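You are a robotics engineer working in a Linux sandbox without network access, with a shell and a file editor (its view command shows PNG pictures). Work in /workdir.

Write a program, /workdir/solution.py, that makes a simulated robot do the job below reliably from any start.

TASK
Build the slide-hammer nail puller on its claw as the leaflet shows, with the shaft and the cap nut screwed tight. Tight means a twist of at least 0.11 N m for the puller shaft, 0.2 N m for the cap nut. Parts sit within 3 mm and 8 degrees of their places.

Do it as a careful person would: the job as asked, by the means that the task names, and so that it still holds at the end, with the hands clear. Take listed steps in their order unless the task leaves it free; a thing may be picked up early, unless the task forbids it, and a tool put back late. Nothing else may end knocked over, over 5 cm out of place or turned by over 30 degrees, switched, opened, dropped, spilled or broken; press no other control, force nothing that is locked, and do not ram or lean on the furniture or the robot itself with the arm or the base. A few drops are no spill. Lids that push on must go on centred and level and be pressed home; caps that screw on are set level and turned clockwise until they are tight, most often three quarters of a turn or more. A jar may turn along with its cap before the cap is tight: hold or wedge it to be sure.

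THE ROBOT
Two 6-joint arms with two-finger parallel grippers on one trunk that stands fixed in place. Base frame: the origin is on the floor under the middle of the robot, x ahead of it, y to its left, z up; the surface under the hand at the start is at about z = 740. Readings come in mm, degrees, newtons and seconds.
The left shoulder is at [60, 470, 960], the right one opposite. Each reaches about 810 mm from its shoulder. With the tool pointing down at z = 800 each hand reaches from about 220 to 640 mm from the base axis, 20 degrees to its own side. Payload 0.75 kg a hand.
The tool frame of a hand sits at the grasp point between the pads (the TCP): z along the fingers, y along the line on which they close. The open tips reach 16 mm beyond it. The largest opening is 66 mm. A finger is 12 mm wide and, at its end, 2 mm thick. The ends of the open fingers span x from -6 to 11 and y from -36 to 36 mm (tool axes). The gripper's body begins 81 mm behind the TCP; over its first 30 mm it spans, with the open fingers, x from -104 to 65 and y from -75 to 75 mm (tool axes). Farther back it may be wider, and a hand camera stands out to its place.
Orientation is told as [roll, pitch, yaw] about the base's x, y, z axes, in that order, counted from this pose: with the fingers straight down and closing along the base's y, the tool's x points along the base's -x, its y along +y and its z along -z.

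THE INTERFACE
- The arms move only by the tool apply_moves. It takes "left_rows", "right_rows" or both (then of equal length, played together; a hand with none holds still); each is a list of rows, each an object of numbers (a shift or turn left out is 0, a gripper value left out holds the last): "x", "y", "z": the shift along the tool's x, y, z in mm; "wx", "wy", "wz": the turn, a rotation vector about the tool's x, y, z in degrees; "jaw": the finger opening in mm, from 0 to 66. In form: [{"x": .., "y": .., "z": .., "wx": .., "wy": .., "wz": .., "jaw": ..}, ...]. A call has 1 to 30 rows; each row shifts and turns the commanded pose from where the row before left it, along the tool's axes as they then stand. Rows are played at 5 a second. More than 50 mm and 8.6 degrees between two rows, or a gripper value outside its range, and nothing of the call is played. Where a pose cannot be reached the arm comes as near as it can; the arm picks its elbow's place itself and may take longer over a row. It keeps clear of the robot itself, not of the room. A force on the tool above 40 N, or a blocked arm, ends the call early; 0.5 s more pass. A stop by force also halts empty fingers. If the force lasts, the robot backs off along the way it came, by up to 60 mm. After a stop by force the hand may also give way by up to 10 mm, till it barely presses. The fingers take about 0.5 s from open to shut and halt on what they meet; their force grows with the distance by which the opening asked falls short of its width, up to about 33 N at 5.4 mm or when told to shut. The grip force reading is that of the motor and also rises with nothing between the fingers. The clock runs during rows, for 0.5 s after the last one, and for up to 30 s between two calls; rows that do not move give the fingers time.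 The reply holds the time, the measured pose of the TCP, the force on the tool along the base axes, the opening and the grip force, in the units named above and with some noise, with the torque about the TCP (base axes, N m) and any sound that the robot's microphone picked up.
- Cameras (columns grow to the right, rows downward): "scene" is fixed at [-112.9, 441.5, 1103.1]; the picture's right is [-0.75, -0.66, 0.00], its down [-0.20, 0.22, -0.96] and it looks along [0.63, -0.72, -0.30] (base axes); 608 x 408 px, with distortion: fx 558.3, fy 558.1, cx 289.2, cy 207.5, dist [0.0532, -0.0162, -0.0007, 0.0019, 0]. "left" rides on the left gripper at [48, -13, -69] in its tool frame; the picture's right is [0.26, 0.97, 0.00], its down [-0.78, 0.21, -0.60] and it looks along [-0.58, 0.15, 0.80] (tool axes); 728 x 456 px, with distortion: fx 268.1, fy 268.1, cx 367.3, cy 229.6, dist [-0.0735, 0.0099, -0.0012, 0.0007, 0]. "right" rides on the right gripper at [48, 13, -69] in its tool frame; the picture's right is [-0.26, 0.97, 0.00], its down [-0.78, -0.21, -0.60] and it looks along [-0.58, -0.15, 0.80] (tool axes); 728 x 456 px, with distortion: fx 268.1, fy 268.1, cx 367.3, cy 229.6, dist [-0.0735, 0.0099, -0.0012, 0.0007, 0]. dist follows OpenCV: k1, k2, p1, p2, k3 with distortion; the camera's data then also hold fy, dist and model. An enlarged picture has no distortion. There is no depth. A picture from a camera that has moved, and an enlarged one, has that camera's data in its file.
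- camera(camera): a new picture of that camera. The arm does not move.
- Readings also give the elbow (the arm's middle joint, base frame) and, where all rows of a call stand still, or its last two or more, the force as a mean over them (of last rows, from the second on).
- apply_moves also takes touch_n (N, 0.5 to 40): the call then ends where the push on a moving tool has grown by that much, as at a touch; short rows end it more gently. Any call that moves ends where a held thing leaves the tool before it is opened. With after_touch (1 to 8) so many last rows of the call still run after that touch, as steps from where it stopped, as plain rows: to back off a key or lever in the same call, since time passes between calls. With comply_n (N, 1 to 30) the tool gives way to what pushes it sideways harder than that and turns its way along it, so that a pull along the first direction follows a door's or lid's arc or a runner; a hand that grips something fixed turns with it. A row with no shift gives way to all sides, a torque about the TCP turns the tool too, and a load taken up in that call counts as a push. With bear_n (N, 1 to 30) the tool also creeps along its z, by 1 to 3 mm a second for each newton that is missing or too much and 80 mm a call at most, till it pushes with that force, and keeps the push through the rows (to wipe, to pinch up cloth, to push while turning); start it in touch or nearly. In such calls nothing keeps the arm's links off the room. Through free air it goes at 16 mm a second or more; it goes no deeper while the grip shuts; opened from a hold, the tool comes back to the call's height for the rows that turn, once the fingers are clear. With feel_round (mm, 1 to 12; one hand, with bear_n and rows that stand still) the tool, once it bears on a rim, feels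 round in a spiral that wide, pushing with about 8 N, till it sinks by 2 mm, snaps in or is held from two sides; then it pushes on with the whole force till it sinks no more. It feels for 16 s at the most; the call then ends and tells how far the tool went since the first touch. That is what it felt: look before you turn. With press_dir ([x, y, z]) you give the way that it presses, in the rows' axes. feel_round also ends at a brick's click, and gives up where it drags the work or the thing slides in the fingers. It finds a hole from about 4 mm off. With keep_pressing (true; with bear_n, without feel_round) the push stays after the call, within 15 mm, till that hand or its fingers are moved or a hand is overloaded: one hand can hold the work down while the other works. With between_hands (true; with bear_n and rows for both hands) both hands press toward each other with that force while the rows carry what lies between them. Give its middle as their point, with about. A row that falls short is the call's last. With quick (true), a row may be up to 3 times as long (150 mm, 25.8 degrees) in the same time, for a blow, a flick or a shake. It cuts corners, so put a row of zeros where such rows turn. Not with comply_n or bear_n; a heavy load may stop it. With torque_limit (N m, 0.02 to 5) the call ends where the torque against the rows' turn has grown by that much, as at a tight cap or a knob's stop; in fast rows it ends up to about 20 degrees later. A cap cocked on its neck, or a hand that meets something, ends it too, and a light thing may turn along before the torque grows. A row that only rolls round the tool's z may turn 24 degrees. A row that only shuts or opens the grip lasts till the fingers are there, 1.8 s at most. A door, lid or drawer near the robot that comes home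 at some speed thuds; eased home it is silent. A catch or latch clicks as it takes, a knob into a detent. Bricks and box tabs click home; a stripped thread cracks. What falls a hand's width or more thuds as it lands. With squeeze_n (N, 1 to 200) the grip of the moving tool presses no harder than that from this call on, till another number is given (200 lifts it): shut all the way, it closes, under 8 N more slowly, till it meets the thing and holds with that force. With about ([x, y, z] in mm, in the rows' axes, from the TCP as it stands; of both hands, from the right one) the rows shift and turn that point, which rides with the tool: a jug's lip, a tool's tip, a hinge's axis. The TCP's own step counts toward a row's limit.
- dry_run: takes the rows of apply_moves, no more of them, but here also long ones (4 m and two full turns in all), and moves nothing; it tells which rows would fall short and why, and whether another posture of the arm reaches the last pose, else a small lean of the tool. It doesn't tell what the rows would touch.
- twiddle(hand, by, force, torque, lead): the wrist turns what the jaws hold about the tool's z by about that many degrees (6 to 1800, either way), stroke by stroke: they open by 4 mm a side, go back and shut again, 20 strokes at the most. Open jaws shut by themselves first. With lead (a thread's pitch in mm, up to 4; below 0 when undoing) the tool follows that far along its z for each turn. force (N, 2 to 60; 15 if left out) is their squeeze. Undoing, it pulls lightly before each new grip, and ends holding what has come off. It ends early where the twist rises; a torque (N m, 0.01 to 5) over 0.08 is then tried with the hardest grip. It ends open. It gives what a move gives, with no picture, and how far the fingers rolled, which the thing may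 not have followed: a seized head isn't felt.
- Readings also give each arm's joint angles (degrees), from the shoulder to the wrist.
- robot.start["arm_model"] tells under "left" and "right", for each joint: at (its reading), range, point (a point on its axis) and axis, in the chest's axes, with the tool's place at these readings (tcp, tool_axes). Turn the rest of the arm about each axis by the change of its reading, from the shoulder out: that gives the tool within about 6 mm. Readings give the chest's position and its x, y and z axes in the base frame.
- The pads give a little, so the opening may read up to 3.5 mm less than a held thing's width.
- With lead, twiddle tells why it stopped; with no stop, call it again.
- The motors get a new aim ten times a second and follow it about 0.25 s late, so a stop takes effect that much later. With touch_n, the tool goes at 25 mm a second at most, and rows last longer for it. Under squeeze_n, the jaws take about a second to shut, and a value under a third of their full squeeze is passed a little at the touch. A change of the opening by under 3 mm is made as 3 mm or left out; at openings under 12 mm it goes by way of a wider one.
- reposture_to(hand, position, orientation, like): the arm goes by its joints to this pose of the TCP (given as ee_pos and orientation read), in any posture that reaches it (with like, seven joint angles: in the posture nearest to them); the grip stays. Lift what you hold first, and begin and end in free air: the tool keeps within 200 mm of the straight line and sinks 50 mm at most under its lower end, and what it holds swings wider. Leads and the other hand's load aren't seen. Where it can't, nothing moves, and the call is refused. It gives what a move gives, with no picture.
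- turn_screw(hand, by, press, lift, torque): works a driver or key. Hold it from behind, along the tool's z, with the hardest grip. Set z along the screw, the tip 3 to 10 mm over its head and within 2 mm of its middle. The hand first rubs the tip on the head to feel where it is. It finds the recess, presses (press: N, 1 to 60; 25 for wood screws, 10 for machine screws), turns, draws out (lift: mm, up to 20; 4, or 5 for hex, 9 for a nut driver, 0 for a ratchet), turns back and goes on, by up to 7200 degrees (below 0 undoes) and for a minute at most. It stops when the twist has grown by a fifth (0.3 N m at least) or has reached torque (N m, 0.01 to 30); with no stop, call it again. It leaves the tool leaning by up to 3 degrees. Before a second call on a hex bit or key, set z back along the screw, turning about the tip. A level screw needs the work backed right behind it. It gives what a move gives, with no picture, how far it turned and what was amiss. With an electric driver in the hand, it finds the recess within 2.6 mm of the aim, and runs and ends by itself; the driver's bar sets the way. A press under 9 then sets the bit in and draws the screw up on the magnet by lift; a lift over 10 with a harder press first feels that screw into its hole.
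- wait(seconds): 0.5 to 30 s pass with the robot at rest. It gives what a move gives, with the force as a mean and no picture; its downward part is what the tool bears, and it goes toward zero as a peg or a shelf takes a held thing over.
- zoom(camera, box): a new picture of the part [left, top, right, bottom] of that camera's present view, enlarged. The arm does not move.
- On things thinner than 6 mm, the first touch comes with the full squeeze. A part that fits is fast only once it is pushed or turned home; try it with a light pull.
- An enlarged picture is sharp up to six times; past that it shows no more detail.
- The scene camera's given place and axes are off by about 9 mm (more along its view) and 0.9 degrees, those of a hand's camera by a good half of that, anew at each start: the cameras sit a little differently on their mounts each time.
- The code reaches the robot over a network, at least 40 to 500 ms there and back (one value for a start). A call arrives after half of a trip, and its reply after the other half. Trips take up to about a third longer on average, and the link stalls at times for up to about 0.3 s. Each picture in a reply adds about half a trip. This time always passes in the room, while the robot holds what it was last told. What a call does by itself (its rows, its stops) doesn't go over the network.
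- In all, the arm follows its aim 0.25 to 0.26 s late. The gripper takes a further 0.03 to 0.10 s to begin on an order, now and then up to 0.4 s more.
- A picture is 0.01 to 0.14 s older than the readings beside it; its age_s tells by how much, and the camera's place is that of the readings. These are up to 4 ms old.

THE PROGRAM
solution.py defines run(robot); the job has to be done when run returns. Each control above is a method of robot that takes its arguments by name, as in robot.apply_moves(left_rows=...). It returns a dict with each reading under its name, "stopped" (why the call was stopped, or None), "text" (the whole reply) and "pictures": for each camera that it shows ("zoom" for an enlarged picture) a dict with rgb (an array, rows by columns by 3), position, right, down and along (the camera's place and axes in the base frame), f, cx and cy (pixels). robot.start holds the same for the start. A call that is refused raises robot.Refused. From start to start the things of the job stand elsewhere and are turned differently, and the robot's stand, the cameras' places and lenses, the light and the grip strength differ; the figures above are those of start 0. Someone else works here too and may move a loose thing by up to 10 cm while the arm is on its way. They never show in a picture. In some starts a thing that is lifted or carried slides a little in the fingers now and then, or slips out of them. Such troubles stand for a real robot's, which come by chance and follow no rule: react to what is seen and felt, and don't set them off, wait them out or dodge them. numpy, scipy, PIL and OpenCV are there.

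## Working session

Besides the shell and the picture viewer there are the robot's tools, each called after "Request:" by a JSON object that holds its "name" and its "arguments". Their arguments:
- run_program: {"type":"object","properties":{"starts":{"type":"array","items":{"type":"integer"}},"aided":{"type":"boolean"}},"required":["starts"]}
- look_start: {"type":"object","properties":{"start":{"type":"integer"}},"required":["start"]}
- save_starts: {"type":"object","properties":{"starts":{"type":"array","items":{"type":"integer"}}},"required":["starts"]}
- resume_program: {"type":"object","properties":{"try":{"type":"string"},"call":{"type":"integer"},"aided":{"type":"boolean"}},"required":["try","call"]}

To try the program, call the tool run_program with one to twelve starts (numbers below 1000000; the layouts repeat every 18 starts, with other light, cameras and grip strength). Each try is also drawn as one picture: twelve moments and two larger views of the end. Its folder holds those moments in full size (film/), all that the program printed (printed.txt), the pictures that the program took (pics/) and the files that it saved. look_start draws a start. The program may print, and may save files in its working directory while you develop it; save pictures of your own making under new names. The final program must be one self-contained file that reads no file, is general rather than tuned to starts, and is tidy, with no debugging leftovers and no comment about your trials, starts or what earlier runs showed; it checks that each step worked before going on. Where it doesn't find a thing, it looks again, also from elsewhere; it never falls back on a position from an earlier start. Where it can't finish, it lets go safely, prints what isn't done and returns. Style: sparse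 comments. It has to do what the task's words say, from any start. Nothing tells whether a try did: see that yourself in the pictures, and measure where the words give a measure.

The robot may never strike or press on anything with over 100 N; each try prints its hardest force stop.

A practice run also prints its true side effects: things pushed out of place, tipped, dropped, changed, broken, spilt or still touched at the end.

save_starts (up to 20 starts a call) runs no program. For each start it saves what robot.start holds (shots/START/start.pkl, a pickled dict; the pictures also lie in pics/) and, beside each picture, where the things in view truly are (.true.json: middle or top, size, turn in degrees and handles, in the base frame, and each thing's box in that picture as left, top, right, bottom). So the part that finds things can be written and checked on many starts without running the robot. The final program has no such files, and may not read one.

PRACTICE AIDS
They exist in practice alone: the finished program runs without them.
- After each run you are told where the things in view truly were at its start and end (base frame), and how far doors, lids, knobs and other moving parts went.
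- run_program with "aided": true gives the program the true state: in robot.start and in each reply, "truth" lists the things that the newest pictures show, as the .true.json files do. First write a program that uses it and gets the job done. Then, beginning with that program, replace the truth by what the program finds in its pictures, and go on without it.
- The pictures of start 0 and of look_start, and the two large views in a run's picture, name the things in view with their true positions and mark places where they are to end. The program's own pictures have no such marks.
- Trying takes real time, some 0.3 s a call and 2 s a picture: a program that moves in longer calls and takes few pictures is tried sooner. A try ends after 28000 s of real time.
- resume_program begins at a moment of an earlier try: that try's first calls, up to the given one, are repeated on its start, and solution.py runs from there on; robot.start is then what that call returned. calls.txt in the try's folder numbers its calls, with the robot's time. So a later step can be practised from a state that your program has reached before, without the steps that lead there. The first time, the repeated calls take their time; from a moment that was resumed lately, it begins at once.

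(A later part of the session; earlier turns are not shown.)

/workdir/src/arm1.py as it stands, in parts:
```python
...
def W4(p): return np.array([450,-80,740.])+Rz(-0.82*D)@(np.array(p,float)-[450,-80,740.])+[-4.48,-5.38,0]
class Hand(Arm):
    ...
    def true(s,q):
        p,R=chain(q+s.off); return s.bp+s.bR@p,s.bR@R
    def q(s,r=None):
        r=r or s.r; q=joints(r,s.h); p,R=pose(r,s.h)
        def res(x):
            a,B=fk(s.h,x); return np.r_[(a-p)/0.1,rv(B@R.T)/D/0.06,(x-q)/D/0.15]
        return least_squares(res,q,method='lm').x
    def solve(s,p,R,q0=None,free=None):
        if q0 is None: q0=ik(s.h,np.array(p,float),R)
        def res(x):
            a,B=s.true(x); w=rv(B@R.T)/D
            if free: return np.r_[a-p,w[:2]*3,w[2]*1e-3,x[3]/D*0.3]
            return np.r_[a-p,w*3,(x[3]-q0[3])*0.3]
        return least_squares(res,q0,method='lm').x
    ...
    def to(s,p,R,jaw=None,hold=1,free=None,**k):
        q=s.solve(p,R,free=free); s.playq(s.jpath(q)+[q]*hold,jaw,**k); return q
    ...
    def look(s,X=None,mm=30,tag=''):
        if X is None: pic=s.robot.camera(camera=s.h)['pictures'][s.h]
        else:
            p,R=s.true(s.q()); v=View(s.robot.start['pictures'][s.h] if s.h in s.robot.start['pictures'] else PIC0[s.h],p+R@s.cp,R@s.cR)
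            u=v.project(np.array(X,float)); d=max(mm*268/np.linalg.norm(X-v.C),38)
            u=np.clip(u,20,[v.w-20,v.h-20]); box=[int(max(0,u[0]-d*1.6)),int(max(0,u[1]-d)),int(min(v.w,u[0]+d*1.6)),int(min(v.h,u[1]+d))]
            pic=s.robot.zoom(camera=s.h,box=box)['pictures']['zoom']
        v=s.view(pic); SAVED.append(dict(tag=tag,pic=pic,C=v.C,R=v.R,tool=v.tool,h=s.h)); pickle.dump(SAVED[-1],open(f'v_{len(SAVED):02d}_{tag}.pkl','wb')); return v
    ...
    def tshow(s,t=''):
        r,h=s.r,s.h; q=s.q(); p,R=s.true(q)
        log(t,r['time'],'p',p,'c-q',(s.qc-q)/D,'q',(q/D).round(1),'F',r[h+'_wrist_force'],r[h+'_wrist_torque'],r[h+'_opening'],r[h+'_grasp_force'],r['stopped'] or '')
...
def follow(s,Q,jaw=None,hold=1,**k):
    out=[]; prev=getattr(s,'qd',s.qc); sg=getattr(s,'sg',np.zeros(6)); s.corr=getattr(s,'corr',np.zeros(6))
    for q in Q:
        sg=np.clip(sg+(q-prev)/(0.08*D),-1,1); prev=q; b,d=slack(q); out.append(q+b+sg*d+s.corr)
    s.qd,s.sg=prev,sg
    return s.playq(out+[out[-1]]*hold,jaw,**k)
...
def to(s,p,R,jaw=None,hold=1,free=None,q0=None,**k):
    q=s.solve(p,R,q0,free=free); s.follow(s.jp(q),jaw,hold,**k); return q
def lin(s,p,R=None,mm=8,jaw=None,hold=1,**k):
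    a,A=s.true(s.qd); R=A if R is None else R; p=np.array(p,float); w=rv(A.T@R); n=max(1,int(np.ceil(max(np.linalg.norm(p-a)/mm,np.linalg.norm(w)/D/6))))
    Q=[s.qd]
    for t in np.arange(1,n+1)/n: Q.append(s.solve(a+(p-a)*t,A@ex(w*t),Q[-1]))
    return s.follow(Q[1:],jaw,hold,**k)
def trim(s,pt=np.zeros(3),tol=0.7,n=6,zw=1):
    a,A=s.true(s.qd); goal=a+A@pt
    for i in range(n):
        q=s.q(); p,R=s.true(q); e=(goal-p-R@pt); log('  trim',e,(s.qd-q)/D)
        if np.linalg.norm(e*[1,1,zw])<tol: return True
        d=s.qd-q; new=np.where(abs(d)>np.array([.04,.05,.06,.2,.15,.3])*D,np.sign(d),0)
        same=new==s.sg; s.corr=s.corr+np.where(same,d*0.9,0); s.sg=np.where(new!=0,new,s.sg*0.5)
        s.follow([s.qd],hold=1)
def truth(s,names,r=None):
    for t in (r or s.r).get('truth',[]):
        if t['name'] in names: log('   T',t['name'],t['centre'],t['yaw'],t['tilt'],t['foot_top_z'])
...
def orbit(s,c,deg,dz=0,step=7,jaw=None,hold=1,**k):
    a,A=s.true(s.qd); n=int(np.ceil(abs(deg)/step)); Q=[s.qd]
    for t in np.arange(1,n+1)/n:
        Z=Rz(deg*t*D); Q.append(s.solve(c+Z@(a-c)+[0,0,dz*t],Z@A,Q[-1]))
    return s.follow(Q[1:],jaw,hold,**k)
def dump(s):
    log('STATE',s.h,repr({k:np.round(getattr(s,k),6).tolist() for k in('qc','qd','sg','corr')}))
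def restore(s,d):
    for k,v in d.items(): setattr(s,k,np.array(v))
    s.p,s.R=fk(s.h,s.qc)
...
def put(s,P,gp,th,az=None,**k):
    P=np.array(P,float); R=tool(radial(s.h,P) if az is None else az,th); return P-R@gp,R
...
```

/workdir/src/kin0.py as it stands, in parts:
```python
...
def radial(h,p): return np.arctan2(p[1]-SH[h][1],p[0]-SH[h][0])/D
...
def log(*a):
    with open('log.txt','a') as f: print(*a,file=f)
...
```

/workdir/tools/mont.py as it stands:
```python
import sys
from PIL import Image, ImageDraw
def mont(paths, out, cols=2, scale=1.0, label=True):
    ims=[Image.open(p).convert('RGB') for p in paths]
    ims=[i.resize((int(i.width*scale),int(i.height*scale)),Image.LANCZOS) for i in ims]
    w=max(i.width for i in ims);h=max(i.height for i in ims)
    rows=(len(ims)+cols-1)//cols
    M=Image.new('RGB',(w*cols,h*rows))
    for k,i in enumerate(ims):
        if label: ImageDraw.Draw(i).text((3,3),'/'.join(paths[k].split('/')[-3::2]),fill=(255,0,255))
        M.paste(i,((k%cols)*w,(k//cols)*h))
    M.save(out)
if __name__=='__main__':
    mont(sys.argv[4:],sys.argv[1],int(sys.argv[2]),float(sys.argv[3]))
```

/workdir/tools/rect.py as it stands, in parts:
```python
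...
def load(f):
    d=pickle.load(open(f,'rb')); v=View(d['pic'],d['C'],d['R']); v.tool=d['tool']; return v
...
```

View /workdir/start0/pics/000_scene.png

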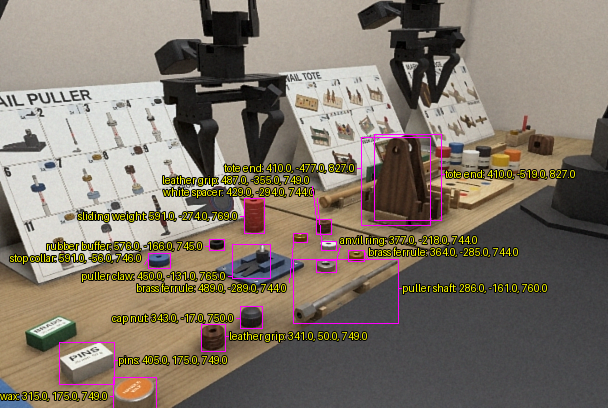

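```bash
cd /workdir; python tools/mont.py /tmp/a.png 2 1 runs/011_start4/pics/189_right.png runs/011_start4/pics/201_zoom.png runs/011_start4/pics/218_right.png runs/011_start4/pics/227_zoom.png; cat runs/011_start4/log.txt | tail -75 | cut -c1-260
```

```text
torque 0 [0.1, 0.06, 0.14, 0.1, 0.1, 0.11]
 313.7 p [ 446.07 -105.26 1000.  ] c-q [-0.09 -1.04 -0.61  0.32  0.22  0.15] q [44.9 40.2 40.9 -1.8 97.2 46.3] F [0.8, 0.2, -4.7] [-0.02, -0.02, 0.11] 7.2 32.7 
   T puller shaft [449.0, -100.0, 886.0] 38.0 0 [770.0, 1001.0]
  trim [-8.67  5.24 -0.22] [  0.64  -0.22   0.38  10.5   -0.02 -10.56]
  trim [-6.81  5.02  0.85] [  0.5   -0.2    0.27  10.22  -0.22 -10.16]
  trim [-1.35  0.7   1.54] [ -0.12  -0.25   0.01  13.02   0.31 -12.55]
  trim [-2.03  0.17 -2.12] [ 0.08  0.09  0.26  3.21 -0.28 -3.37]
  trim [-2.45 -0.32 -2.03] [ 0.07 -0.02  0.35  4.61 -0.08 -4.67]
at 336.6 p [486.75  37.18 760.41] c-q [  0.74  -0.61   1.38  30.85  -0.64 -30.38] q [ 51.2  56.   72.9 -13.    0.6   9.6] F [0.3, 1.8, 3.5] [-0.05, 0.07, 0.13] 46.4 0.5 
shut 339.0 p [483.03  39.08 760.16] c-q [  0.39  -0.49   1.06  31.63  -0.46 -31.2 ] q [ 51.6  55.9  73.2 -13.8   0.4  10.4] F [0.7, -0.2, 2.8] [0.12, -0.06, -0.02] 28.5 31.8 
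   T anvil ring [483.0, 51.0, 745.0] 74.0 1 [740.0, 750.0]
  trim [-0.7   1.67  4.52] [ 0.03 -0.19 -0.6   1.06  0.67 -1.22]
  trim [-0.24  1.96  5.01] [ 0.02 -0.19 -0.58  1.05  0.39 -1.01]
  trim [0.01 2.13 3.01] [ 0.03 -0.04 -0.31  0.92 -0.13 -0.99]
  trim [-0.04  0.99  1.12] [-0.    0.01 -0.15  0.55 -0.02 -0.36]
  trim [ 1.67 -1.04  0.66] [ 0.    0.02 -0.11 -1.38  0.    1.42]
  trim [-0.12 -0.72 -1.18] [ 0.01 -0.    0.17 -0.38 -0.04  0.3 ]
over 353.7 p [ 443.17 -107.29 1025.52] c-q [ 0.01 -0.29 -0.63  1.72  0.57 -1.36] q [ 44.9   7.1 101.   -2.5  21.1  -0.8] F [1.8, 1.8, -0.3] [0.05, -0.09, 0.0] 28.5 32.0 
   T anvil ring [452.0, -97.0, 1012.0] 68.0 1 [1007.0, 1017.0]
   T puller claw [450.0, -81.0, 765.0] -91.0 0 [748.0, 782.0]
z995 356.9 p [ 443.15 -105.32 1019.63] c-q [-0.    0.54 -0.2   0.49  0.3  -0.55] q [ 44.9   7.6 101.9  -1.3  19.2  -1.5] F [-0.3, 0.4, 2.5] [-0.1, 0.06, -0.02] 28.5 31.4 
   T anvil ring [452.0, -95.0, 1006.0] 68.0 2 [1001.0, 1011.0]
   T puller claw [450.0, -81.0, 765.0] -91.0 0 [748.0, 782.0]
z975 358.6 p [ 448.31 -104.36 1014.41] c-q [ 0.03  1.29  0.65  2.34  0.82 -2.43] q [ 44.8   8.2 103.3  -3.4  15.    0.6] F [-0.5, -1.5, 11.3] [-0.1, 0.05, -0.05] 28.1 30.4 
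   T anvil ring [457.0, -94.0, 1003.0] 61.0 22 [991.0, 1014.0]
   T puller claw [450.0, -81.0, 765.0] -91.0 1 [748.0, 782.0]
0]]
heard: thud []
   T anvil ring [482.0, -22.0, 744.0] 85.0 180 [740.0, 749.0]
   T puller claw [450.0, -81.0, 765.0] -91.0 0 [748.0, 782.0]
  trim [-1.13 -4.02 -2.44] [-0.28 -0.09  0.48  0.48 -0.17 -0.4 ]
  trim [-0.57 -3.96 -2.45] [-0.3  -0.01  0.48 -0.48 -0.06  0.34]
  trim [ 0.07 -3.66 -2.05] [-0.26  0.03  0.1   1.57 -0.08 -1.16]
  trim [ 0.67 -1.72 -0.49] [-0.22  0.    0.07 -0.24 -0.13  0.15]
  trim [ 0.09 -1.44 -0.53] [-0.1  -0.03 -0.05  1.38 -0.13 -1.04]
at 378.2 p [ 553.54 -154.41  758.9 ] c-q [-0.99 -0.2   0.67  0.5  -0.21 -0.49] q [  39.6   46.6   94.2 -111.8   16.3  125.3] F [-0.1, 3.1, 4.0] [0.07, -0.05, -0.02] 41.4 0.8 
shut 380.6 p [ 553.52 -155.42  758.78] c-q [-0.96 -0.15  0.73 -0.91 -0.19  0.66] q [  39.6   46.6   94.2 -110.4   16.3  124.2] F [-1.7, 0.7, 3.4] [0.08, 0.03, 0.02] 19.8 31.7 
   T rubber buffer [563.0, -148.0, 747.0] 161.0 9 [740.0, 755.0]
  trim [-0.59  2.74  3.5 ] [ 0.02  0.13 -1.04  1.71  1.2  -1.93]
  trim [0.04 3.22 7.3 ] [ 0.03 -0.18 -0.98  1.57  0.63 -1.81]
  trim [0.4  0.23 2.99] [-0.   -0.16 -0.26 -0.03  0.17  0.37]
  trim [-0.3   0.24  0.51] [ 0.01 -0.09  0.11  0.2  -0.2  -0.29]
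over 391.4 p [ 442.88 -108.32 1023.66] c-q [ 0.02 -0.79 -1.38  1.86  0.52 -1.66] q [ 44.9   7.2 101.   -2.8  21.6  -0.3] F [0.6, 0.0, -2.4] [0.07, -0.06, 0.04] 24.3 32.7 
   T rubber buffer [451.0, -100.0, 1007.0] -179.0 5 [1001.0, 1014.0]
   T puller claw [450.0, -81.0, 765.0] -91.0 0 [748.0, 782.0]
z995 394.7 p [ 444.38 -107.54 1015.43] c-q [ 0.02  0.39 -0.43  1.94  0.54 -2.  ] q [ 44.9   7.8 102.1  -3.2  19.3   0.1] F [-0.3, 0.7, 1.3] [0.01, -0.04, -0.01] 24.3 31.7 
   T rubber buffer [452.0, -99.0, 999.0] -179.0 5 [992.0, 1005.0]
   T puller claw [450.0, -81.0, 765.0] -91.0 0 [748.0, 782.0]
z975 396.4 p [ 444.85 -107.63  995.89] c-q [-0.03  0.38 -0.32  2.4   0.42 -2.68] q [ 44.9   9.3 104.2  -4.   15.8   1. ] F [-1.2, 0.9, 1.9] [-0.06, 0.05, -0.01] 24.3 32.7 
   T rubber buffer [452.0, -99.0, 979.0] -179.0 5 [972.0, 985.0]
   T puller claw [450.0, -81.0, 765.0] -91.0 0 [748.0, 782.0]
z930 398.6 p [ 445.59 -107.64  952.1 ] c-q [-0.06  0.45 -0.16  3.26  0.18 -3.51] q [ 44.8  13.1 108.1  -5.9   8.    2.9] F [-0.3, 0.9, 2.7] [-0.07, 0.05, 0.01] 24.3 32.4 
   T rubber buffer [452.0, -98.0, 935.0] -179.0 5 [929.0, 942.0]
   T puller claw [450.0, -81.0, 765.0] -91.0 0 [748.0, 782.0]
z910 400.5 p [ 449.08 -108.94  937.15] c-q [ 0.2   0.82  0.01  6.27  0.32 -6.35] q [ 44.5  14.8 109.3 -10.2   4.4   7. ] F [-3.1, -2.5, 8.0] [-0.15, 0.15, -0.01] 24.3 31.9 
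   T rubber buffer [454.0, -98.0, 920.0] -179.0 5 [914.0, 927.0]
   T puller claw [450.0, -81.0, 765.0] -91.0 1 [748.0, 782.0]
z890 402.2 p [ 454.9  -109.11  929.87] c-q [ 0.68  1.76  0.54  9.98  0.44 -9.95] q [ 44.   16.2 109.9 -17.8   0.8  14.5] F [-8.7, -7.4, 15.2] [-0.14, 0.13, -0.01] 23.9 31.9 
   T rubber buffer [454.0, -99.0, 914.0] 177.0 22 [902.0, 925.0]
   T puller claw [451.0, -81.0, 765.0] -91.0 1 [748.0, 782.0]
z850 403.3 p [ 454.88 -108.21  929.6 ] c-q [   0.57    6.75    2.12 -154.23    1.33  154.26] q [ 44.1  16.3 109.9 -19.1   0.6  15.8] F [-8.7, -7.0, 16.3] [-0.16, 0.1, -0.01] 23.9 31.9 
   T rubber buffer [454.0, -99.0, 913.0] 177.0 21 [902.0, 925.0]
   T puller claw [451.0, -81.0, 765.0] -90.0 1 [748.0, 782.0]
z820 404.5 p [ 456.13 -106.38  925.36] c-q [   0.61   10.21    2.63 -157.38    7.3   157.48] q [ 44.   17.1 109.9 -19.9  -0.6  16.6] F [-8.2, -5.2, 16.9] [-0.14, 0.06, -0.03] 23.9 31.8 
   T rubber buffer [454.0, -99.0, 913.0] 177.0 21 [902.0, 924.0]
   T puller claw [451.0, -81.0, 765.0] -90.0 1 [748.0, 782.0]
z803 406.2 p [453.6  -99.04 910.5 ] c-q [   0.15   10.54    2.39 -164.29   12.76  164.65] q [ 44.5  19.3 110.1 -13.7  -3.5  10.1] F [-4.3, -2.9, 17.3] [-0.15, 0.11, 0.0] 20.5 31.9 
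   T rubber buffer [452.0, -99.0, 912.0] 179.0 16 [902.0, 922.0]
   T puller claw [450.0, -81.0, 765.0] -90.0 1 [748.0, 782.0]
0]] []
   T rubber buffer [450.0, -99.0, 912.0] 180.0 13 [903.0, 921.0]
   T puller claw [450.0, -80.0, 765.0] -90.0 0 [748.0, 782.0]
   T anvil ring [482.0, -22.0, 744.0] 85.0 180 [740.0, 749.0]
   T rubber buffer [450.0, -99.0, 912.0] 180.0 13 [903.0, 921.0]
STATE right {'qc': [0.788198, -0.062034, 1.922901, -3.183163, -0.474327, 3.126875], 'qd': [0.785929, -0.054321, 1.929533, -3.189272, -0.468218, 3.133856], 'sg': [1.0, -1.0, -1.0, 1.0, -1.0, -1.0], 'corr': [0.0, -0.0, -0.0, 0.0, 0.0, -0.0]}
```

View /tmp/a.png

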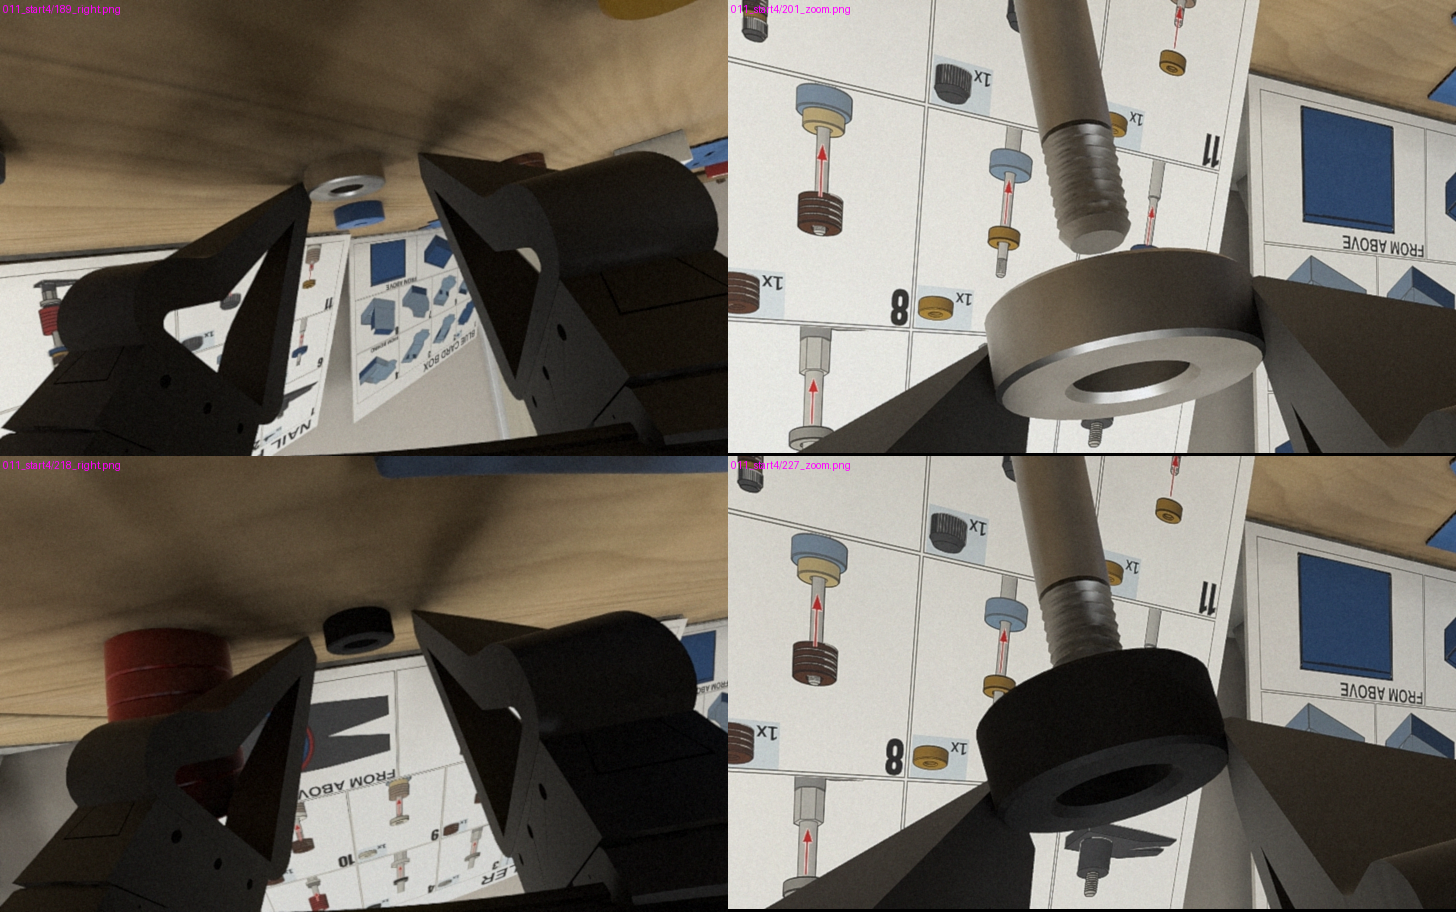

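```bash
cd /workdir; python -c "
import json,pickle,glob
T={}
for f in glob.glob('shots/4/pics/*.true.json'):
    d=json.load(open(f))
    for t in (d if isinstance(d,list) else d.get('things',d)): T[(t['name'],tuple(t.get('centre',t.get('middle',[0]))))]=t
for k in sorted(T): print(k,T[k].get('size'))
s=pickle.load(open('shots/4/start.pkl','rb'))
print([j['range'] for j in s['arm_model']['right']['joints']] if 'joints' in s['arm_model']['right'] else s['arm_model']['right'])
"; cat tools/b.sh tools/last.sh; python tools/mont.py /tmp/a.png 6 0.4 shots/{0,1,2,3,4,5,6,7,8,9,10,11,12,13,14,15,16,17}/pics/000_left.png
```

```text
('anvil ring', (489.0, 46.0, 744.0)) [30.0, 30.0, 9.0]
('brass ferrule', (379.0, -116.0, 744.0)) [26.0, 26.0, 9.0]
('brass ferrule', (397.0, 30.0, 744.0)) [26.0, 26.0, 9.0]
('cap nut', (423.0, -280.0, 750.0)) [28.0, 28.0, 20.0]
('cross divider', (410.0, -511.0, 770.0)) [8.0, 144.0, 52.0]
('leather grip', (455.0, -195.0, 749.0)) [28.0, 28.0, 19.0]
('leather grip', (458.0, 139.0, 749.0)) [28.0, 28.0, 19.0]
('puller claw', (450.0, -81.0, 765.0)) [66.0, 32.0, 34.0]
('puller shaft', (286.0, -111.0, 760.0)) [17.0, 20.0, 231.0]
('rubber buffer', (563.0, -147.0, 745.0)) [26.0, 26.0, 10.0]
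('sliding weight', (559.0, -205.0, 769.0)) [38.0, 38.0, 58.0]
('stop collar', (548.0, 100.0, 746.0)) [34.0, 34.0, 12.0]
('tote end', (410.0, -469.0, 827.0)) [12.0, 144.0, 166.0]
('tote end', (410.0, -427.0, 827.0)) [12.0, 144.0, 166.0]
('wax', (315.0, 225.0, 749.0)) [40.0, 40.0, 18.0]
('white spacer', (335.0, -58.0, 744.0)) [28.0, 28.0, 8.0]
{'at': [40.15, 6.66, 0.0, 95.91, -0.03, 78.65, 39.91], 'range': [[-175.0, 175.0], [-104.0, 70.0], [0.0, 0.0], [2.0, 178.0], [-175.0, 175.0], [-105.0, 126.0], [-175.0, 175.0]], 'point': [[60.0, -470.0, -48.0], [60.0, -470.0, 0.0], [60.0, -470.0, 0.0], [131.8, -409.4, 291.1], [281.0, -283.6, 247.5], [355.6, -220.6, 225.7], [354.0, -222.1, 121.0]], 'axis': [[0.0, 0.0, 1.0], [-0.6448, 0.7644, 0.0], [0.0, 0.0, 0.0], [-0.6448, 0.7644, 0.0], [0.746, 0.6293, -0.2177], [-0.6449, 0.7643, -0.0006], [-0.016, -0.0142, -0.9998]], 'slides': [False, False, False, False, False, False, False], 'tcp': [352.5, -223.5, 26.0], 'tool_axes': [[-0.9999, -0.0034, 0.0152], [-0.0036, 0.9999, -0.0142], [-0.0152, -0.0142, -0.9998]]}
cat src/kin0.py src/vis0.py src/arm1.py "$@" > solution.py; date +%T
date +%T; d=$(ls -d runs/* | tail -1); echo $d; grep -v '^  trim' $d/log.txt | sed -e 's/c-q.*F/F/' -e 's/T puller//' | tr -s ' ' | awk '/^ /{printf "%s",$0;next}{printf "\n%s",$0}' | sed 's/\.0\b//g'
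```

View /tmp/a.png

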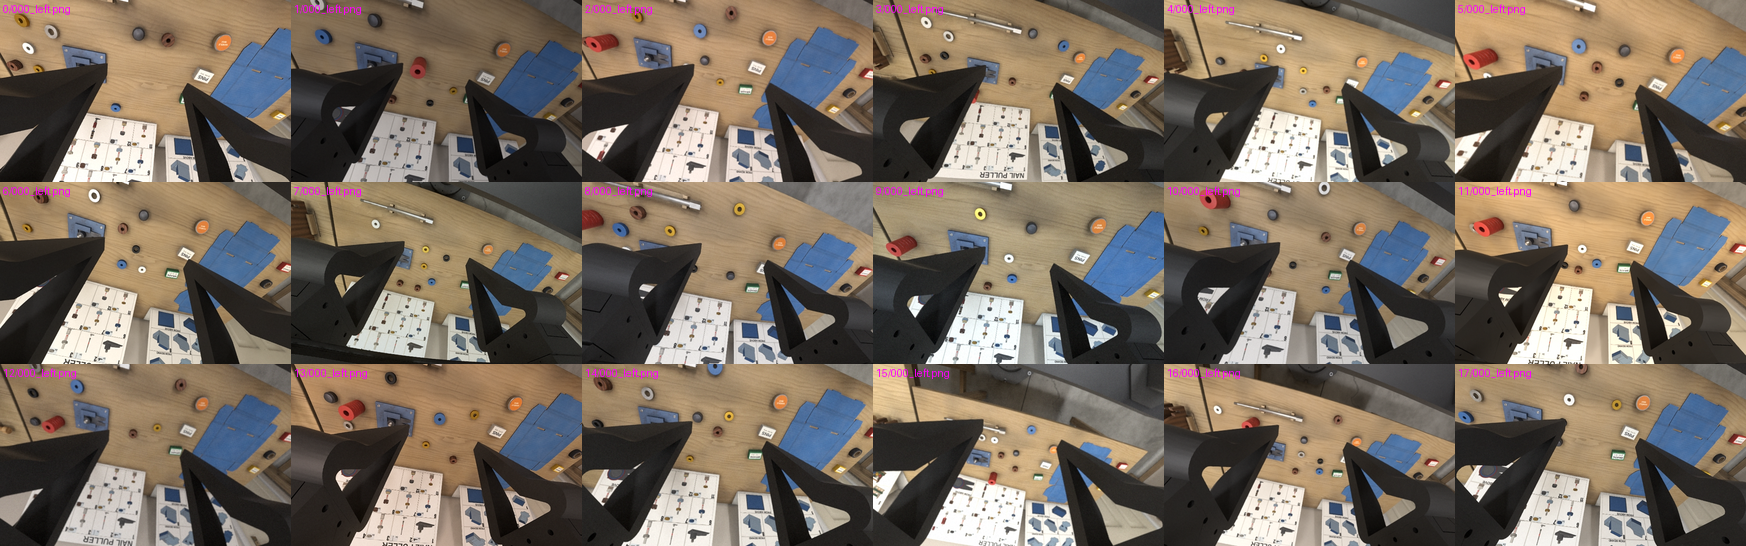

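```bash
cd /workdir; cat > src/e8.py <<'E'
def run(robot):
    L,Rr=Hand(robot,'left'),Hand(robot,'right')
    N=('cap nut','puller shaft')
    Rr.restore({'qc': [1.164388, 0.819891, 1.499179, 1.689714, -1.386756, -0.885003], 'qd': [1.162119, 0.816111, 1.505812, 1.683606, -1.380647, -0.878022], 'sg': [1, 1, -1, 1, -1, -1], 'corr': [0.]*6})
    stud=W4([450.3,-99.9,782]); gp=np.array([3.5,0,7])
    Rr.follow([Rr.qd],jaw=44); p,R=Rr.true(Rr.qd); Rr.lin(p-R[:,2]*70,mm=30); Rr.to(*Rr.put([380,-170,1040],gp,30))
    c=W4([423,-280,750.5])
    Rr.to(*Rr.put(c+[0,0,250],gp,0)); Rr.lin(*Rr.put(c+[0,0,20],gp,0),mm=30); Rr.trim(tol=1,n=3); Rr.lin(*Rr.put(c,gp,0),mm=6); Rr.trim(tol=1,n=2)
    Rr.follow([Rr.qd],jaw=0,hold=3); Rr.tshow('shut'); Rr.truth(N); Rr.corr*=0
    Rr.lin(*Rr.put(c+[0,0,290],gp,0),mm=30); top=np.r_[stud[:2],1011.5]
    Rr.to(*Rr.put(top+[0,0,25],gp,0,radial('right',top)+140)); Rr.lin(*Rr.put(top+[0,0,5],gp,0,radial('right',top)+140),mm=6); Rr.trim(); Rr.tshow('over')
    Rr.look(top-[0,0,10],25,'over'); Rr.follow([Rr.qd]); Rr.truth(N)
    for z in (0,-3,-6):
        Rr.lin(*Rr.put(top+[0,0,z],gp,0,radial('right',top)+140),mm=3); Rr.tshow(f'z{z}'); Rr.truth(N)
    for s in range(9):
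        for k in range(7):
            Rr.orbit(stud,-40,dz=-.14 if s<5 else 0,step=8); r=Rr.r
            t={x['name']:x for x in r['truth']}
            log(s,k,'Tz',r['right_wrist_torque'][2],'Fz',r['right_wrist_force'][2],'o',r['right_opening'],r['right_grasp_force'],'z',round(Rr.true(Rr.q())[0][2],1),[(t[n]['yaw'],t[n]['tilt'],t[n]['foot_top_z'][1]) for n in N if n in t],r.get('heard',''))
        Rr.follow([Rr.qd],jaw=42,hold=2); Rr.orbit(stud,280,step=8); Rr.follow([Rr.qd],jaw=0,hold=3)
    Rr.follow([Rr.qd],jaw=42,hold=2); Rr.look(top-[0,0,10],25,'end'); Rr.dump()
E
sed -i "s/q0=ik(s.h,np.array(p,float),R)$/q0=ik(s.h,np.array(p,float),R)/" src/arm1.py; sh tools/b.sh src/e8.py
```

```text
06:20:53
```

Request:
{"name": "resume_program", "arguments": {"try": "009_start4", "call": 97, "aided": true}}

```text
start 4: the program crashed; ended at 529 s after 119 calls; force stops 1, the hardest at 53 N; side effects: np nut is still touched; picture: runs/012_start4/film.png
truly, at the start (base frame, mm): anvil ring middle [489.0, 46.0, 744.0], turned 76.0 degrees; rubber buffer middle [563.0, -147.0, 745.0], turned 163.0 degrees; sliding weight middle [559.0, -205.0, 769.0], turned 71.0 degrees; stop collar middle [548.0, 100.0, 746.0], turned 29.0 degrees; brass ferrule middle [379.0, -116.0, 744.0], turned 30.0 degrees; leather grip middle [458.0, 139.0, 749.0], turned -86.0 degrees; white spacer middle [335.0, -58.0, 744.0], turned -102.0 degrees; leather grip middle [455.0, -195.0, 749.0], turned 35.0 degrees; brass ferrule middle [397.0, 30.0, 744.0], turned 172.0 degrees; puller shaft middle [286.0, -111.0, 760.0], turned 180.0 degrees; cap nut middle [423.0, -280.0, 750.0], turned -166.0 degrees; tote end middle [410.0, -427.0, 827.0], turned -90.0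 degrees; puller claw middle [450.0, -81.0, 765.0], turned -90.0 degrees; tote end middle [410.0, -469.0, 827.0], turned -90.0 degrees; wax middle [315.0, 225.0, 749.0], turned -78.0 degrees; cross divider middle [410.0, -511.0, 770.0], turned -90.0 degrees
truly, at the end (base frame, mm): anvil ring middle [489.0, 46.0, 744.0], turned 76.0 degrees; rubber buffer middle [563.0, -147.0, 745.0], turned 163.0 degrees; sliding weight middle [559.0, -205.0, 769.0], turned 71.0 degrees; stop collar middle [548.0, 100.0, 746.0], turned 29.0 degrees; brass ferrule middle [379.0, -116.0, 744.0], turned 30.0 degrees; leather grip middle [458.0, 139.0, 749.0], turned -86.0 degrees; white spacer middle [335.0, -58.0, 744.0], turned -102.0 degrees; leather grip middle [455.0, -195.0, 749.0], turned 35.0 degrees; brass ferrule middle [397.0, 30.0, 744.0], turned 172.0 degrees; puller shaft middle [446.0, -102.0, 886.0], turned 42.0 degrees; cap nut middle [444.0, -103.0, 1001.0], turned -33.0 degrees; wax middle [315.0, 225.0, 749.0], turned -78.0 degrees; pins middle [405.0, 225.0, 749.0], turned -95.0 degrees; puller claw middle [450.0, -81.0, 765.0], turned -90.0 degrees; brads middle [495.0, 220.0, 749.0], turned -81.0 degrees; blue card box right side middle [419.0, 319.0, 741.0], turned to 0.0 degrees (shut 90.0, open 0.0)
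truly, parts that move: blue card box right side turns from 90 (shut) to 0 (open) degrees: 0 at the start, 0 to 0 on the way, 0 at the end
Traceback (most recent call last):
  File "solution.py", line 238, in run
    Rr.follow([Rr.qd],jaw=42,hold=2); Rr.orbit(stud,280,step=8); Rr.follow([Rr.qd],jaw=0,hold=3)
                                                                 ~~~~~~~~~^^^^^^^^^^^^^^^^^^^^^^
  File "solution.py", line 176, in follow
    return s.playq(out+[out[-1]]*hold,jaw,**k)
           ~~~~~~~^^^^^^^^^^^^^^^^^^^^^^^^^^^^
  File "solution.py", line 136, in playq
    s.qc=Q[-1]; return s.play([fk(s.h,q) for q in Q],jaw,**k)
                       ~~~~~~^^^^^^^^^^^^^^^^^^^^^^^^^^^^^^^^
  File "solution.py", line 53, in play
    s.r=s.robot.apply_moves(**{s.h+'_rows':s.rows(poses[i:i+30],jaw)},**k)
        ~~~~~~~~~~~~~~~~~~~^^^^^^^^^^^^^^^^^^^^^^^^^^^^^^^^^^^^^^^^^^^^^^^
Refused: row 1 steps farther than a row can; nothing moved
```

```bash
cd /workdir; cat runs/012_start4/log.txt | cut -c1-330
```

```text
  trim [-1.39  0.53  1.02] [ 0.11 -0.04 -0.21  0.15  0.76 -0.62]
  trim [-0.17 -0.07  0.64] [ 0.12 -0.05 -0.08 -0.34  0.27  0.27]
  trim [-2.07 -0.87  0.31] [ 0.12 -0.05  0.01 -0.28  0.67  0.27]
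  trim [-0.83  0.22  0.15] [ 0.09 -0.04  0.03 -0.01  0.15  0.06]
shut 267.2 p [ 419.71 -283.48  757.64] c-q [ 0.21 -0.85  0.   -0.07  0.2  -0.14] q [ 28.8  32.1 106.9  -1.8  38.3  -1.2] F [1.7, 0.7, -0.3] [0.03, 0.0, 0.0] 26.2 32.2 
   T puller shaft [450.0, -100.0, 886.0] 49.0 0 [770.0, 1001.0]
   T cap nut [423.0, -281.0, 750.0] -166.0 0 [740.0, 760.0]
  trim [-1.82  0.21  2.46] [ 0.11  0.22 -0.88  0.11  0.99 -0.22]
  trim [-1.44  0.69  2.46] [ 0.1  -0.35  0.16  0.16 -0.05 -0.21]
  trim [-1.23  0.59  2.71] [ 0.09  0.09 -0.7   0.14  0.63 -0.24]
  trim [-1.54  0.5   1.91] [ 0.07 -0.17 -0.06  0.23  0.21 -0.33]
  trim [-0.27  0.59 -0.11] [-0.04 -0.08  0.17  0.3  -0.2  -0.32]
over 282.9 p [ 442.31 -106.08 1023.61] c-q [ 0.32 -1.38 -0.27  0.65 -0.01 -0.72] q [  45.2   40.1   36.5   -2.   101.2 -141. ] F [-1.2, -1.5, -3.5] [0.05, -0.03, 0.0] 26.2 32.0 
   T puller shaft [450.0, -100.0, 886.0] 49.0 0 [770.0, 1001.0]
   T cap nut [451.0, -99.0, 1016.0] -10.0 0 [1006.0, 1026.0]
z0 286.2 p [ 441.45 -105.25 1016.59] c-q [ 0.31 -0.88 -0.79  0.32  0.66 -0.61] q [  45.2   39.1   39.5   -1.7   98.8 -141. ] F [3.7, 4.0, -1.8] [0.09, -0.11, -0.06] 26.2 32.0 
   T puller shaft [451.0, -100.0, 886.0] 49.0 0 [770.0, 1001.0]
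   T cap nut [451.0, -100.0, 1008.0] -10.0 0 [998.0, 1019.0]
z-3 287.7 p [ 441.56 -104.85 1016.57] c-q [ 0.29 -1.04  0.08  0.3   0.11 -0.43] q [  45.2   39.    39.7   -1.7   98.6 -141.2] F [7.7, 6.7, 3.2] [-0.06, 0.05, 0.0] 26.2 31.7 
   T puller shaft [450.0, -100.0, 886.0] 50.0 0 [770.0, 1001.0]
   T cap nut [451.0, -99.0, 1009.0] -10.0 0 [998.0, 1019.0]
z-6 289.1 p [ 441.12 -105.25 1016.49] c-q [ 0.3  -0.5  -0.31  0.26  0.37 -0.42] q [  45.2   38.3   41.1   -1.6   97.6 -141.2] F [7.7, 6.8, 5.1] [-0.07, 0.03, 0.02] 26.2 32.2 
   T puller shaft [450.0, -100.0, 886.0] 50.0 0 [770.0, 1001.0]
   T cap nut [451.0, -100.0, 1008.0] -10.0 1 [998.0, 1019.0]
0 0 Tz 0.06 Fz 6.3 o 26.6 31.9 z 1016.3 [(-50.0, 0, 1018.0), (49.0, 0, 1001.0)] 
0 1 Tz 0.03 Fz 7.3 o 26.2 32.4 z 1016.1 [(-90.0, 0, 1018.0), (49.0, 0, 1001.0)] 
0 2 Tz 0.06 Fz 6.8 o 26.2 32.3 z 1016.0 [(-130.0, 0, 1018.0), (49.0, 0, 1001.0)] 
0 3 Tz 0.09 Fz 1.8 o 26.2 32.2 z 1015.9 [(-171.0, 0, 1018.0), (49.0, 0, 1001.0)] 
0 4 Tz 0.05 Fz 4.5 o 26.2 31.4 z 1015.6 [(149.0, 0, 1018.0), (49.0, 0, 1001.0)] 
0 5 Tz 0.07 Fz 0.7 o 26.2 31.6 z 1015.2 [(109.0, 0, 1018.0), (49.0, 0, 1001.0)] 
0 6 Tz 0.08 Fz 5.0 o 26.2 32.0 z 1015.4 [(69.0, 0, 1018.0), (49.0, 0, 1001.0)] 
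1 0 Tz 0.07 Fz -0.1 o 27.0 32.5 z 1011.1 [(30.0, 0, 1017.0), (49.0, 0, 1001.0)] 
1 1 Tz 0.07 Fz 1.1 o 27.0 32.0 z 1011.2 [(-10.0, 0, 1017.0), (49.0, 0, 1001.0)] 
1 2 Tz 0.06 Fz -0.1 o 27.0 31.9 z 1011.0 [(-50.0, 0, 1017.0), (49.0, 0, 1001.0)] 
1 3 Tz 0.04 Fz 4.0 o 27.0 31.7 z 1010.8 [(-90.0, 0, 1017.0), (49.0, 0, 1001.0)] 
1 4 Tz 0.03 Fz 3.4 o 27.0 32.2 z 1010.7 [(-130.0, 0, 1017.0), (49.0, 0, 1001.0)] 
1 5 Tz 0.08 Fz -0.4 o 27.0 31.8 z 1010.6 [(-169.0, 0, 1017.0), (49.0, 0, 1001.0)] 
1 6 Tz 0.08 Fz 0.3 o 27.0 31.9 z 1010.7 [(151.0, 0, 1017.0), (49.0, 0, 1001.0)] 
2 0 Tz 0.06 Fz -0.8 o 27.0 32.0 z 1011.1 [(111.0, 0, 1017.0), (49.0, 0, 1001.0)] 
2 1 Tz 0.06 Fz 1.0 o 27.0 32.6 z 1010.8 [(71.0, 0, 1016.0), (49.0, 0, 1001.0)] 
2 2 Tz 0.11 Fz 0.1 o 27.0 31.8 z 1010.7 [(31.0, 0, 1016.0), (49.0, 0, 1001.0)] 
2 3 Tz 0.08 Fz 4.5 o 27.0 32.3 z 1010.8 [(-9.0, 0, 1016.0), (49.0, 0, 1001.0)] 
2 4 Tz 0.04 Fz -1.2 o 27.0 31.9 z 1010.7 [(-49.0, 0, 1016.0), (49.0, 0, 1001.0)] 
2 5 Tz 0.07 Fz 2.5 o 27.0 32.2 z 1010.5 [(-89.0, 0, 1016.0), (49.0, 0, 1001.0)] 
2 6 Tz 0.07 Fz 0.5 o 27.0 31.9 z 1010.2 [(-129.0, 0, 1016.0), (49.0, 0, 1001.0)] 
3 0 Tz 0.1 Fz -0.4 o 26.6 31.7 z 1009.9 [(-169.0, 0, 1015.0), (49.0, 0, 1001.0)] 
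3 1 Tz 0.05 Fz 0.4 o 26.6 31.6 z 1009.9 [(150.0, 0, 1015.0), (49.0, 0, 1001.0)] 
3 2 Tz 0.05 Fz -0.3 o 26.6 32.3 z 1009.5 [(111.0, 0, 1015.0), (49.0, 0, 1001.0)] 
3 3 Tz 0.06 Fz 1.5 o 26.6 31.9 z 1009.6 [(70.0, 0, 1015.0), (49.0, 0, 1001.0)] 
3 4 Tz 0.06 Fz 2.4 o 26.2 32.3 z 1009.6 [(31.0, 0, 1015.0), (49.0, 0, 1001.0)] 
3 5 Tz 0.07 Fz 0.0 o 26.2 32.5 z 1009.5 [(-10.0, 0, 1015.0), (49.0, 0, 1001.0)] 
3 6 Tz 0.04 Fz 1.7 o 26.2 31.7 z 1009.2 [(-50.0, 0, 1015.0), (49.0, 0, 1001.0)] 
4 0 Tz 0.09 Fz -0.3 o 27.0 31.6 z 1010.3 [(-90.0, 0, 1015.0), (49.0, 0, 1001.0)] 
4 1 Tz 0.13 Fz 0.1 o 27.0 32.1 z 1010.2 [(-130.0, 0, 1014.0), (49.0, 0, 1001.0)] 
4 2 Tz 0.08 Fz -0.1 o 27.0 32.2 z 1010.2 [(-169.0, 0, 1014.0), (49.0, 0, 1001.0)] 
4 3 Tz 0.08 Fz 1.1 o 27.0 31.7 z 1010.2 [(151.0, 0, 1014.0), (49.0, 0, 1001.0)] 
4 4 Tz 0.06 Fz 0.0 o 27.0 32.3 z 1010.0 [(112.0, 0, 1014.0), (49.0, 0, 1001.0)] 
4 5 Tz 0.07 Fz -0.6 o 26.6 32.1 z 1010.1 [(73.0, 0, 1014.0), (49.0, 0, 1001.0)] 
4 6 Tz 0.06 Fz 2.3 o 26.6 31.9 z 1010.0 [(34.0, 0, 1014.0), (49.0, 0, 1001.0)] 
5 0 Tz 0.09 Fz 0.5 o 27.0 31.8 z 1009.9 [(-6.0, 0, 1013.0), (49.0, 0, 1001.0)] 
5 1 Tz 0.08 Fz -0.7 o 27.0 32.0 z 1009.9 [(-46.0, 0, 1013.0), (49.0, 0, 1001.0)] 
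5 2 Tz 0.07 Fz -0.6 o 27.0 31.9 z 1009.7 [(-86.0, 0, 1013.0), (49.0, 0, 1001.0)] 
5 3 Tz 0.07 Fz -0.3 o 27.0 31.7 z 1009.7 [(-126.0, 0, 1013.0), (49.0, 0, 1001.0)] 
5 4 Tz 0.07 Fz 2.8 o 27.0 31.6 z 1009.6 [(-166.0, 0, 1013.0), (49.0, 0, 1001.0)] 
5 5 Tz 0.11 Fz 1.2 o 27.0 32.2 z 1009.5 [(154.0, 0, 1013.0), (49.0, 0, 1001.0)] 
5 6 Tz 0.09 Fz 1.8 o 27.0 32.0 z 1009.4 [(114.0, 0, 1013.0), (49.0, 0, 1001.0)] 
6 0 Tz 0.08 Fz -0.3 o 26.6 31.9 z 1010.8 [(74.0, 0, 1013.0), (49.0, 0, 1001.0)] 
6 1 Tz 0.11 Fz 0.4 o 26.6 32.2 z 1010.4 [(34.0, 0, 1012.0), (49.0, 0, 1001.0)] 
6 2 Tz 0.11 Fz 0.1 o 26.6 32.0 z 1010.4 [(-7.0, 0, 1012.0), (49.0, 0, 1001.0)] 
6 3 Tz 0.11 Fz 6.8 o 26.6 31.5 z 1010.5 [(-48.0, 1, 1012.0), (49.0, 1, 1001.0)] 
6 4 Tz 0.06 Fz 1.8 o 26.6 32.1 z 1010.3 [(-88.0, 0, 1012.0), (49.0, 0, 1001.0)] 
6 5 Tz 0.08 Fz 1.7 o 26.6 32.3 z 1010.1 [(-128.0, 0, 1012.0), (49.0, 0, 1001.0)] 
6 6 Tz 0.08 Fz 1.2 o 26.6 32.1 z 1009.9 [(-169.0, 0, 1012.0), (49.0, 0, 1001.0)] 
7 0 Tz 0.07 Fz 0.7 o 27.0 32.2 z 1010.6 [(151.0, 0, 1012.0), (49.0, 0, 1001.0)] 
7 1 Tz 0.1 Fz 0.0 o 27.0 31.7 z 1010.6 [(112.0, 0, 1011.0), (49.0, 0, 1001.0)] 
7 2 Tz 0.12 Fz 1.6 o 26.6 31.7 z 1010.5 [(73.0, 0, 1011.0), (49.0, 0, 1001.0)] 
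7 3 Tz 0.07 Fz -0.6 o 26.6 32.2 z 1010.5 [(33.0, 0, 1011.0), (49.0, 0, 1001.0)] 
7 4 Tz 0.12 Fz 3.0 o 26.6 31.8 z 1010.5 [(-3.0, 1, 1011.0), (49.0, 0, 1001.0)] 
7 5 Tz 0.46 Fz 3.2 o 26.6 31.9 z 1010.3 [(-37.0, 0, 1011.0), (38.0, 0, 1001.0)] 
7 6 Tz 0.32 Fz 2.1 o 27.0 32.3 z 1010.7 [(-37.0, 0, 1011.0), (38.0, 0, 1001.0)] 
8 0 Tz 0.22 Fz 6.1 o 27.0 32.2 z 1011.8 [(-37.0, 0, 1011.0), (38.0, 0, 1001.0)] 
8 1 Tz 0.1 Fz 0.2 o 26.6 32.4 z 1011.8 [(-37.0, 0, 1011.0), (38.0, 0, 1001.0)] 
8 2 Tz 0.48 Fz -0.3 o 26.6 32.2 z 1011.7 [(-37.0, 0, 1011.0), (38.0, 0, 1001.0)] 
8 3 Tz 0.29 Fz 5.6 o 27.0 31.9 z 1011.5 [(-37.0, 0, 1011.0), (38.0, 0, 1001.0)] 
8 4 Tz 0.14 Fz 3.0 o 26.6 32.1 z 1012.1 [(-37.0, 0, 1011.0), (38.0, 0, 1001.0)] 
8 5 Tz 0.41 Fz 0.2 o 26.2 31.8 z 1012.2 [(-37.0, 0, 1011.0), (38.0, 0, 1001.0)] 
STOP stopped in row 6 (right hand): the held thing left the tool; the commanded pose is now the measured one
8 6 Tz 0.03 Fz -1.9 o 0.0 25.3 z 1014.5 [(-33.0, 1, 1011.0), (41.0, 1, 1001.0)] 
STOP stopped in row 21 (right hand): the force on the tool passed its limit at 53 N (the readings are from after the stop); the commanded pose is now the measured one
```

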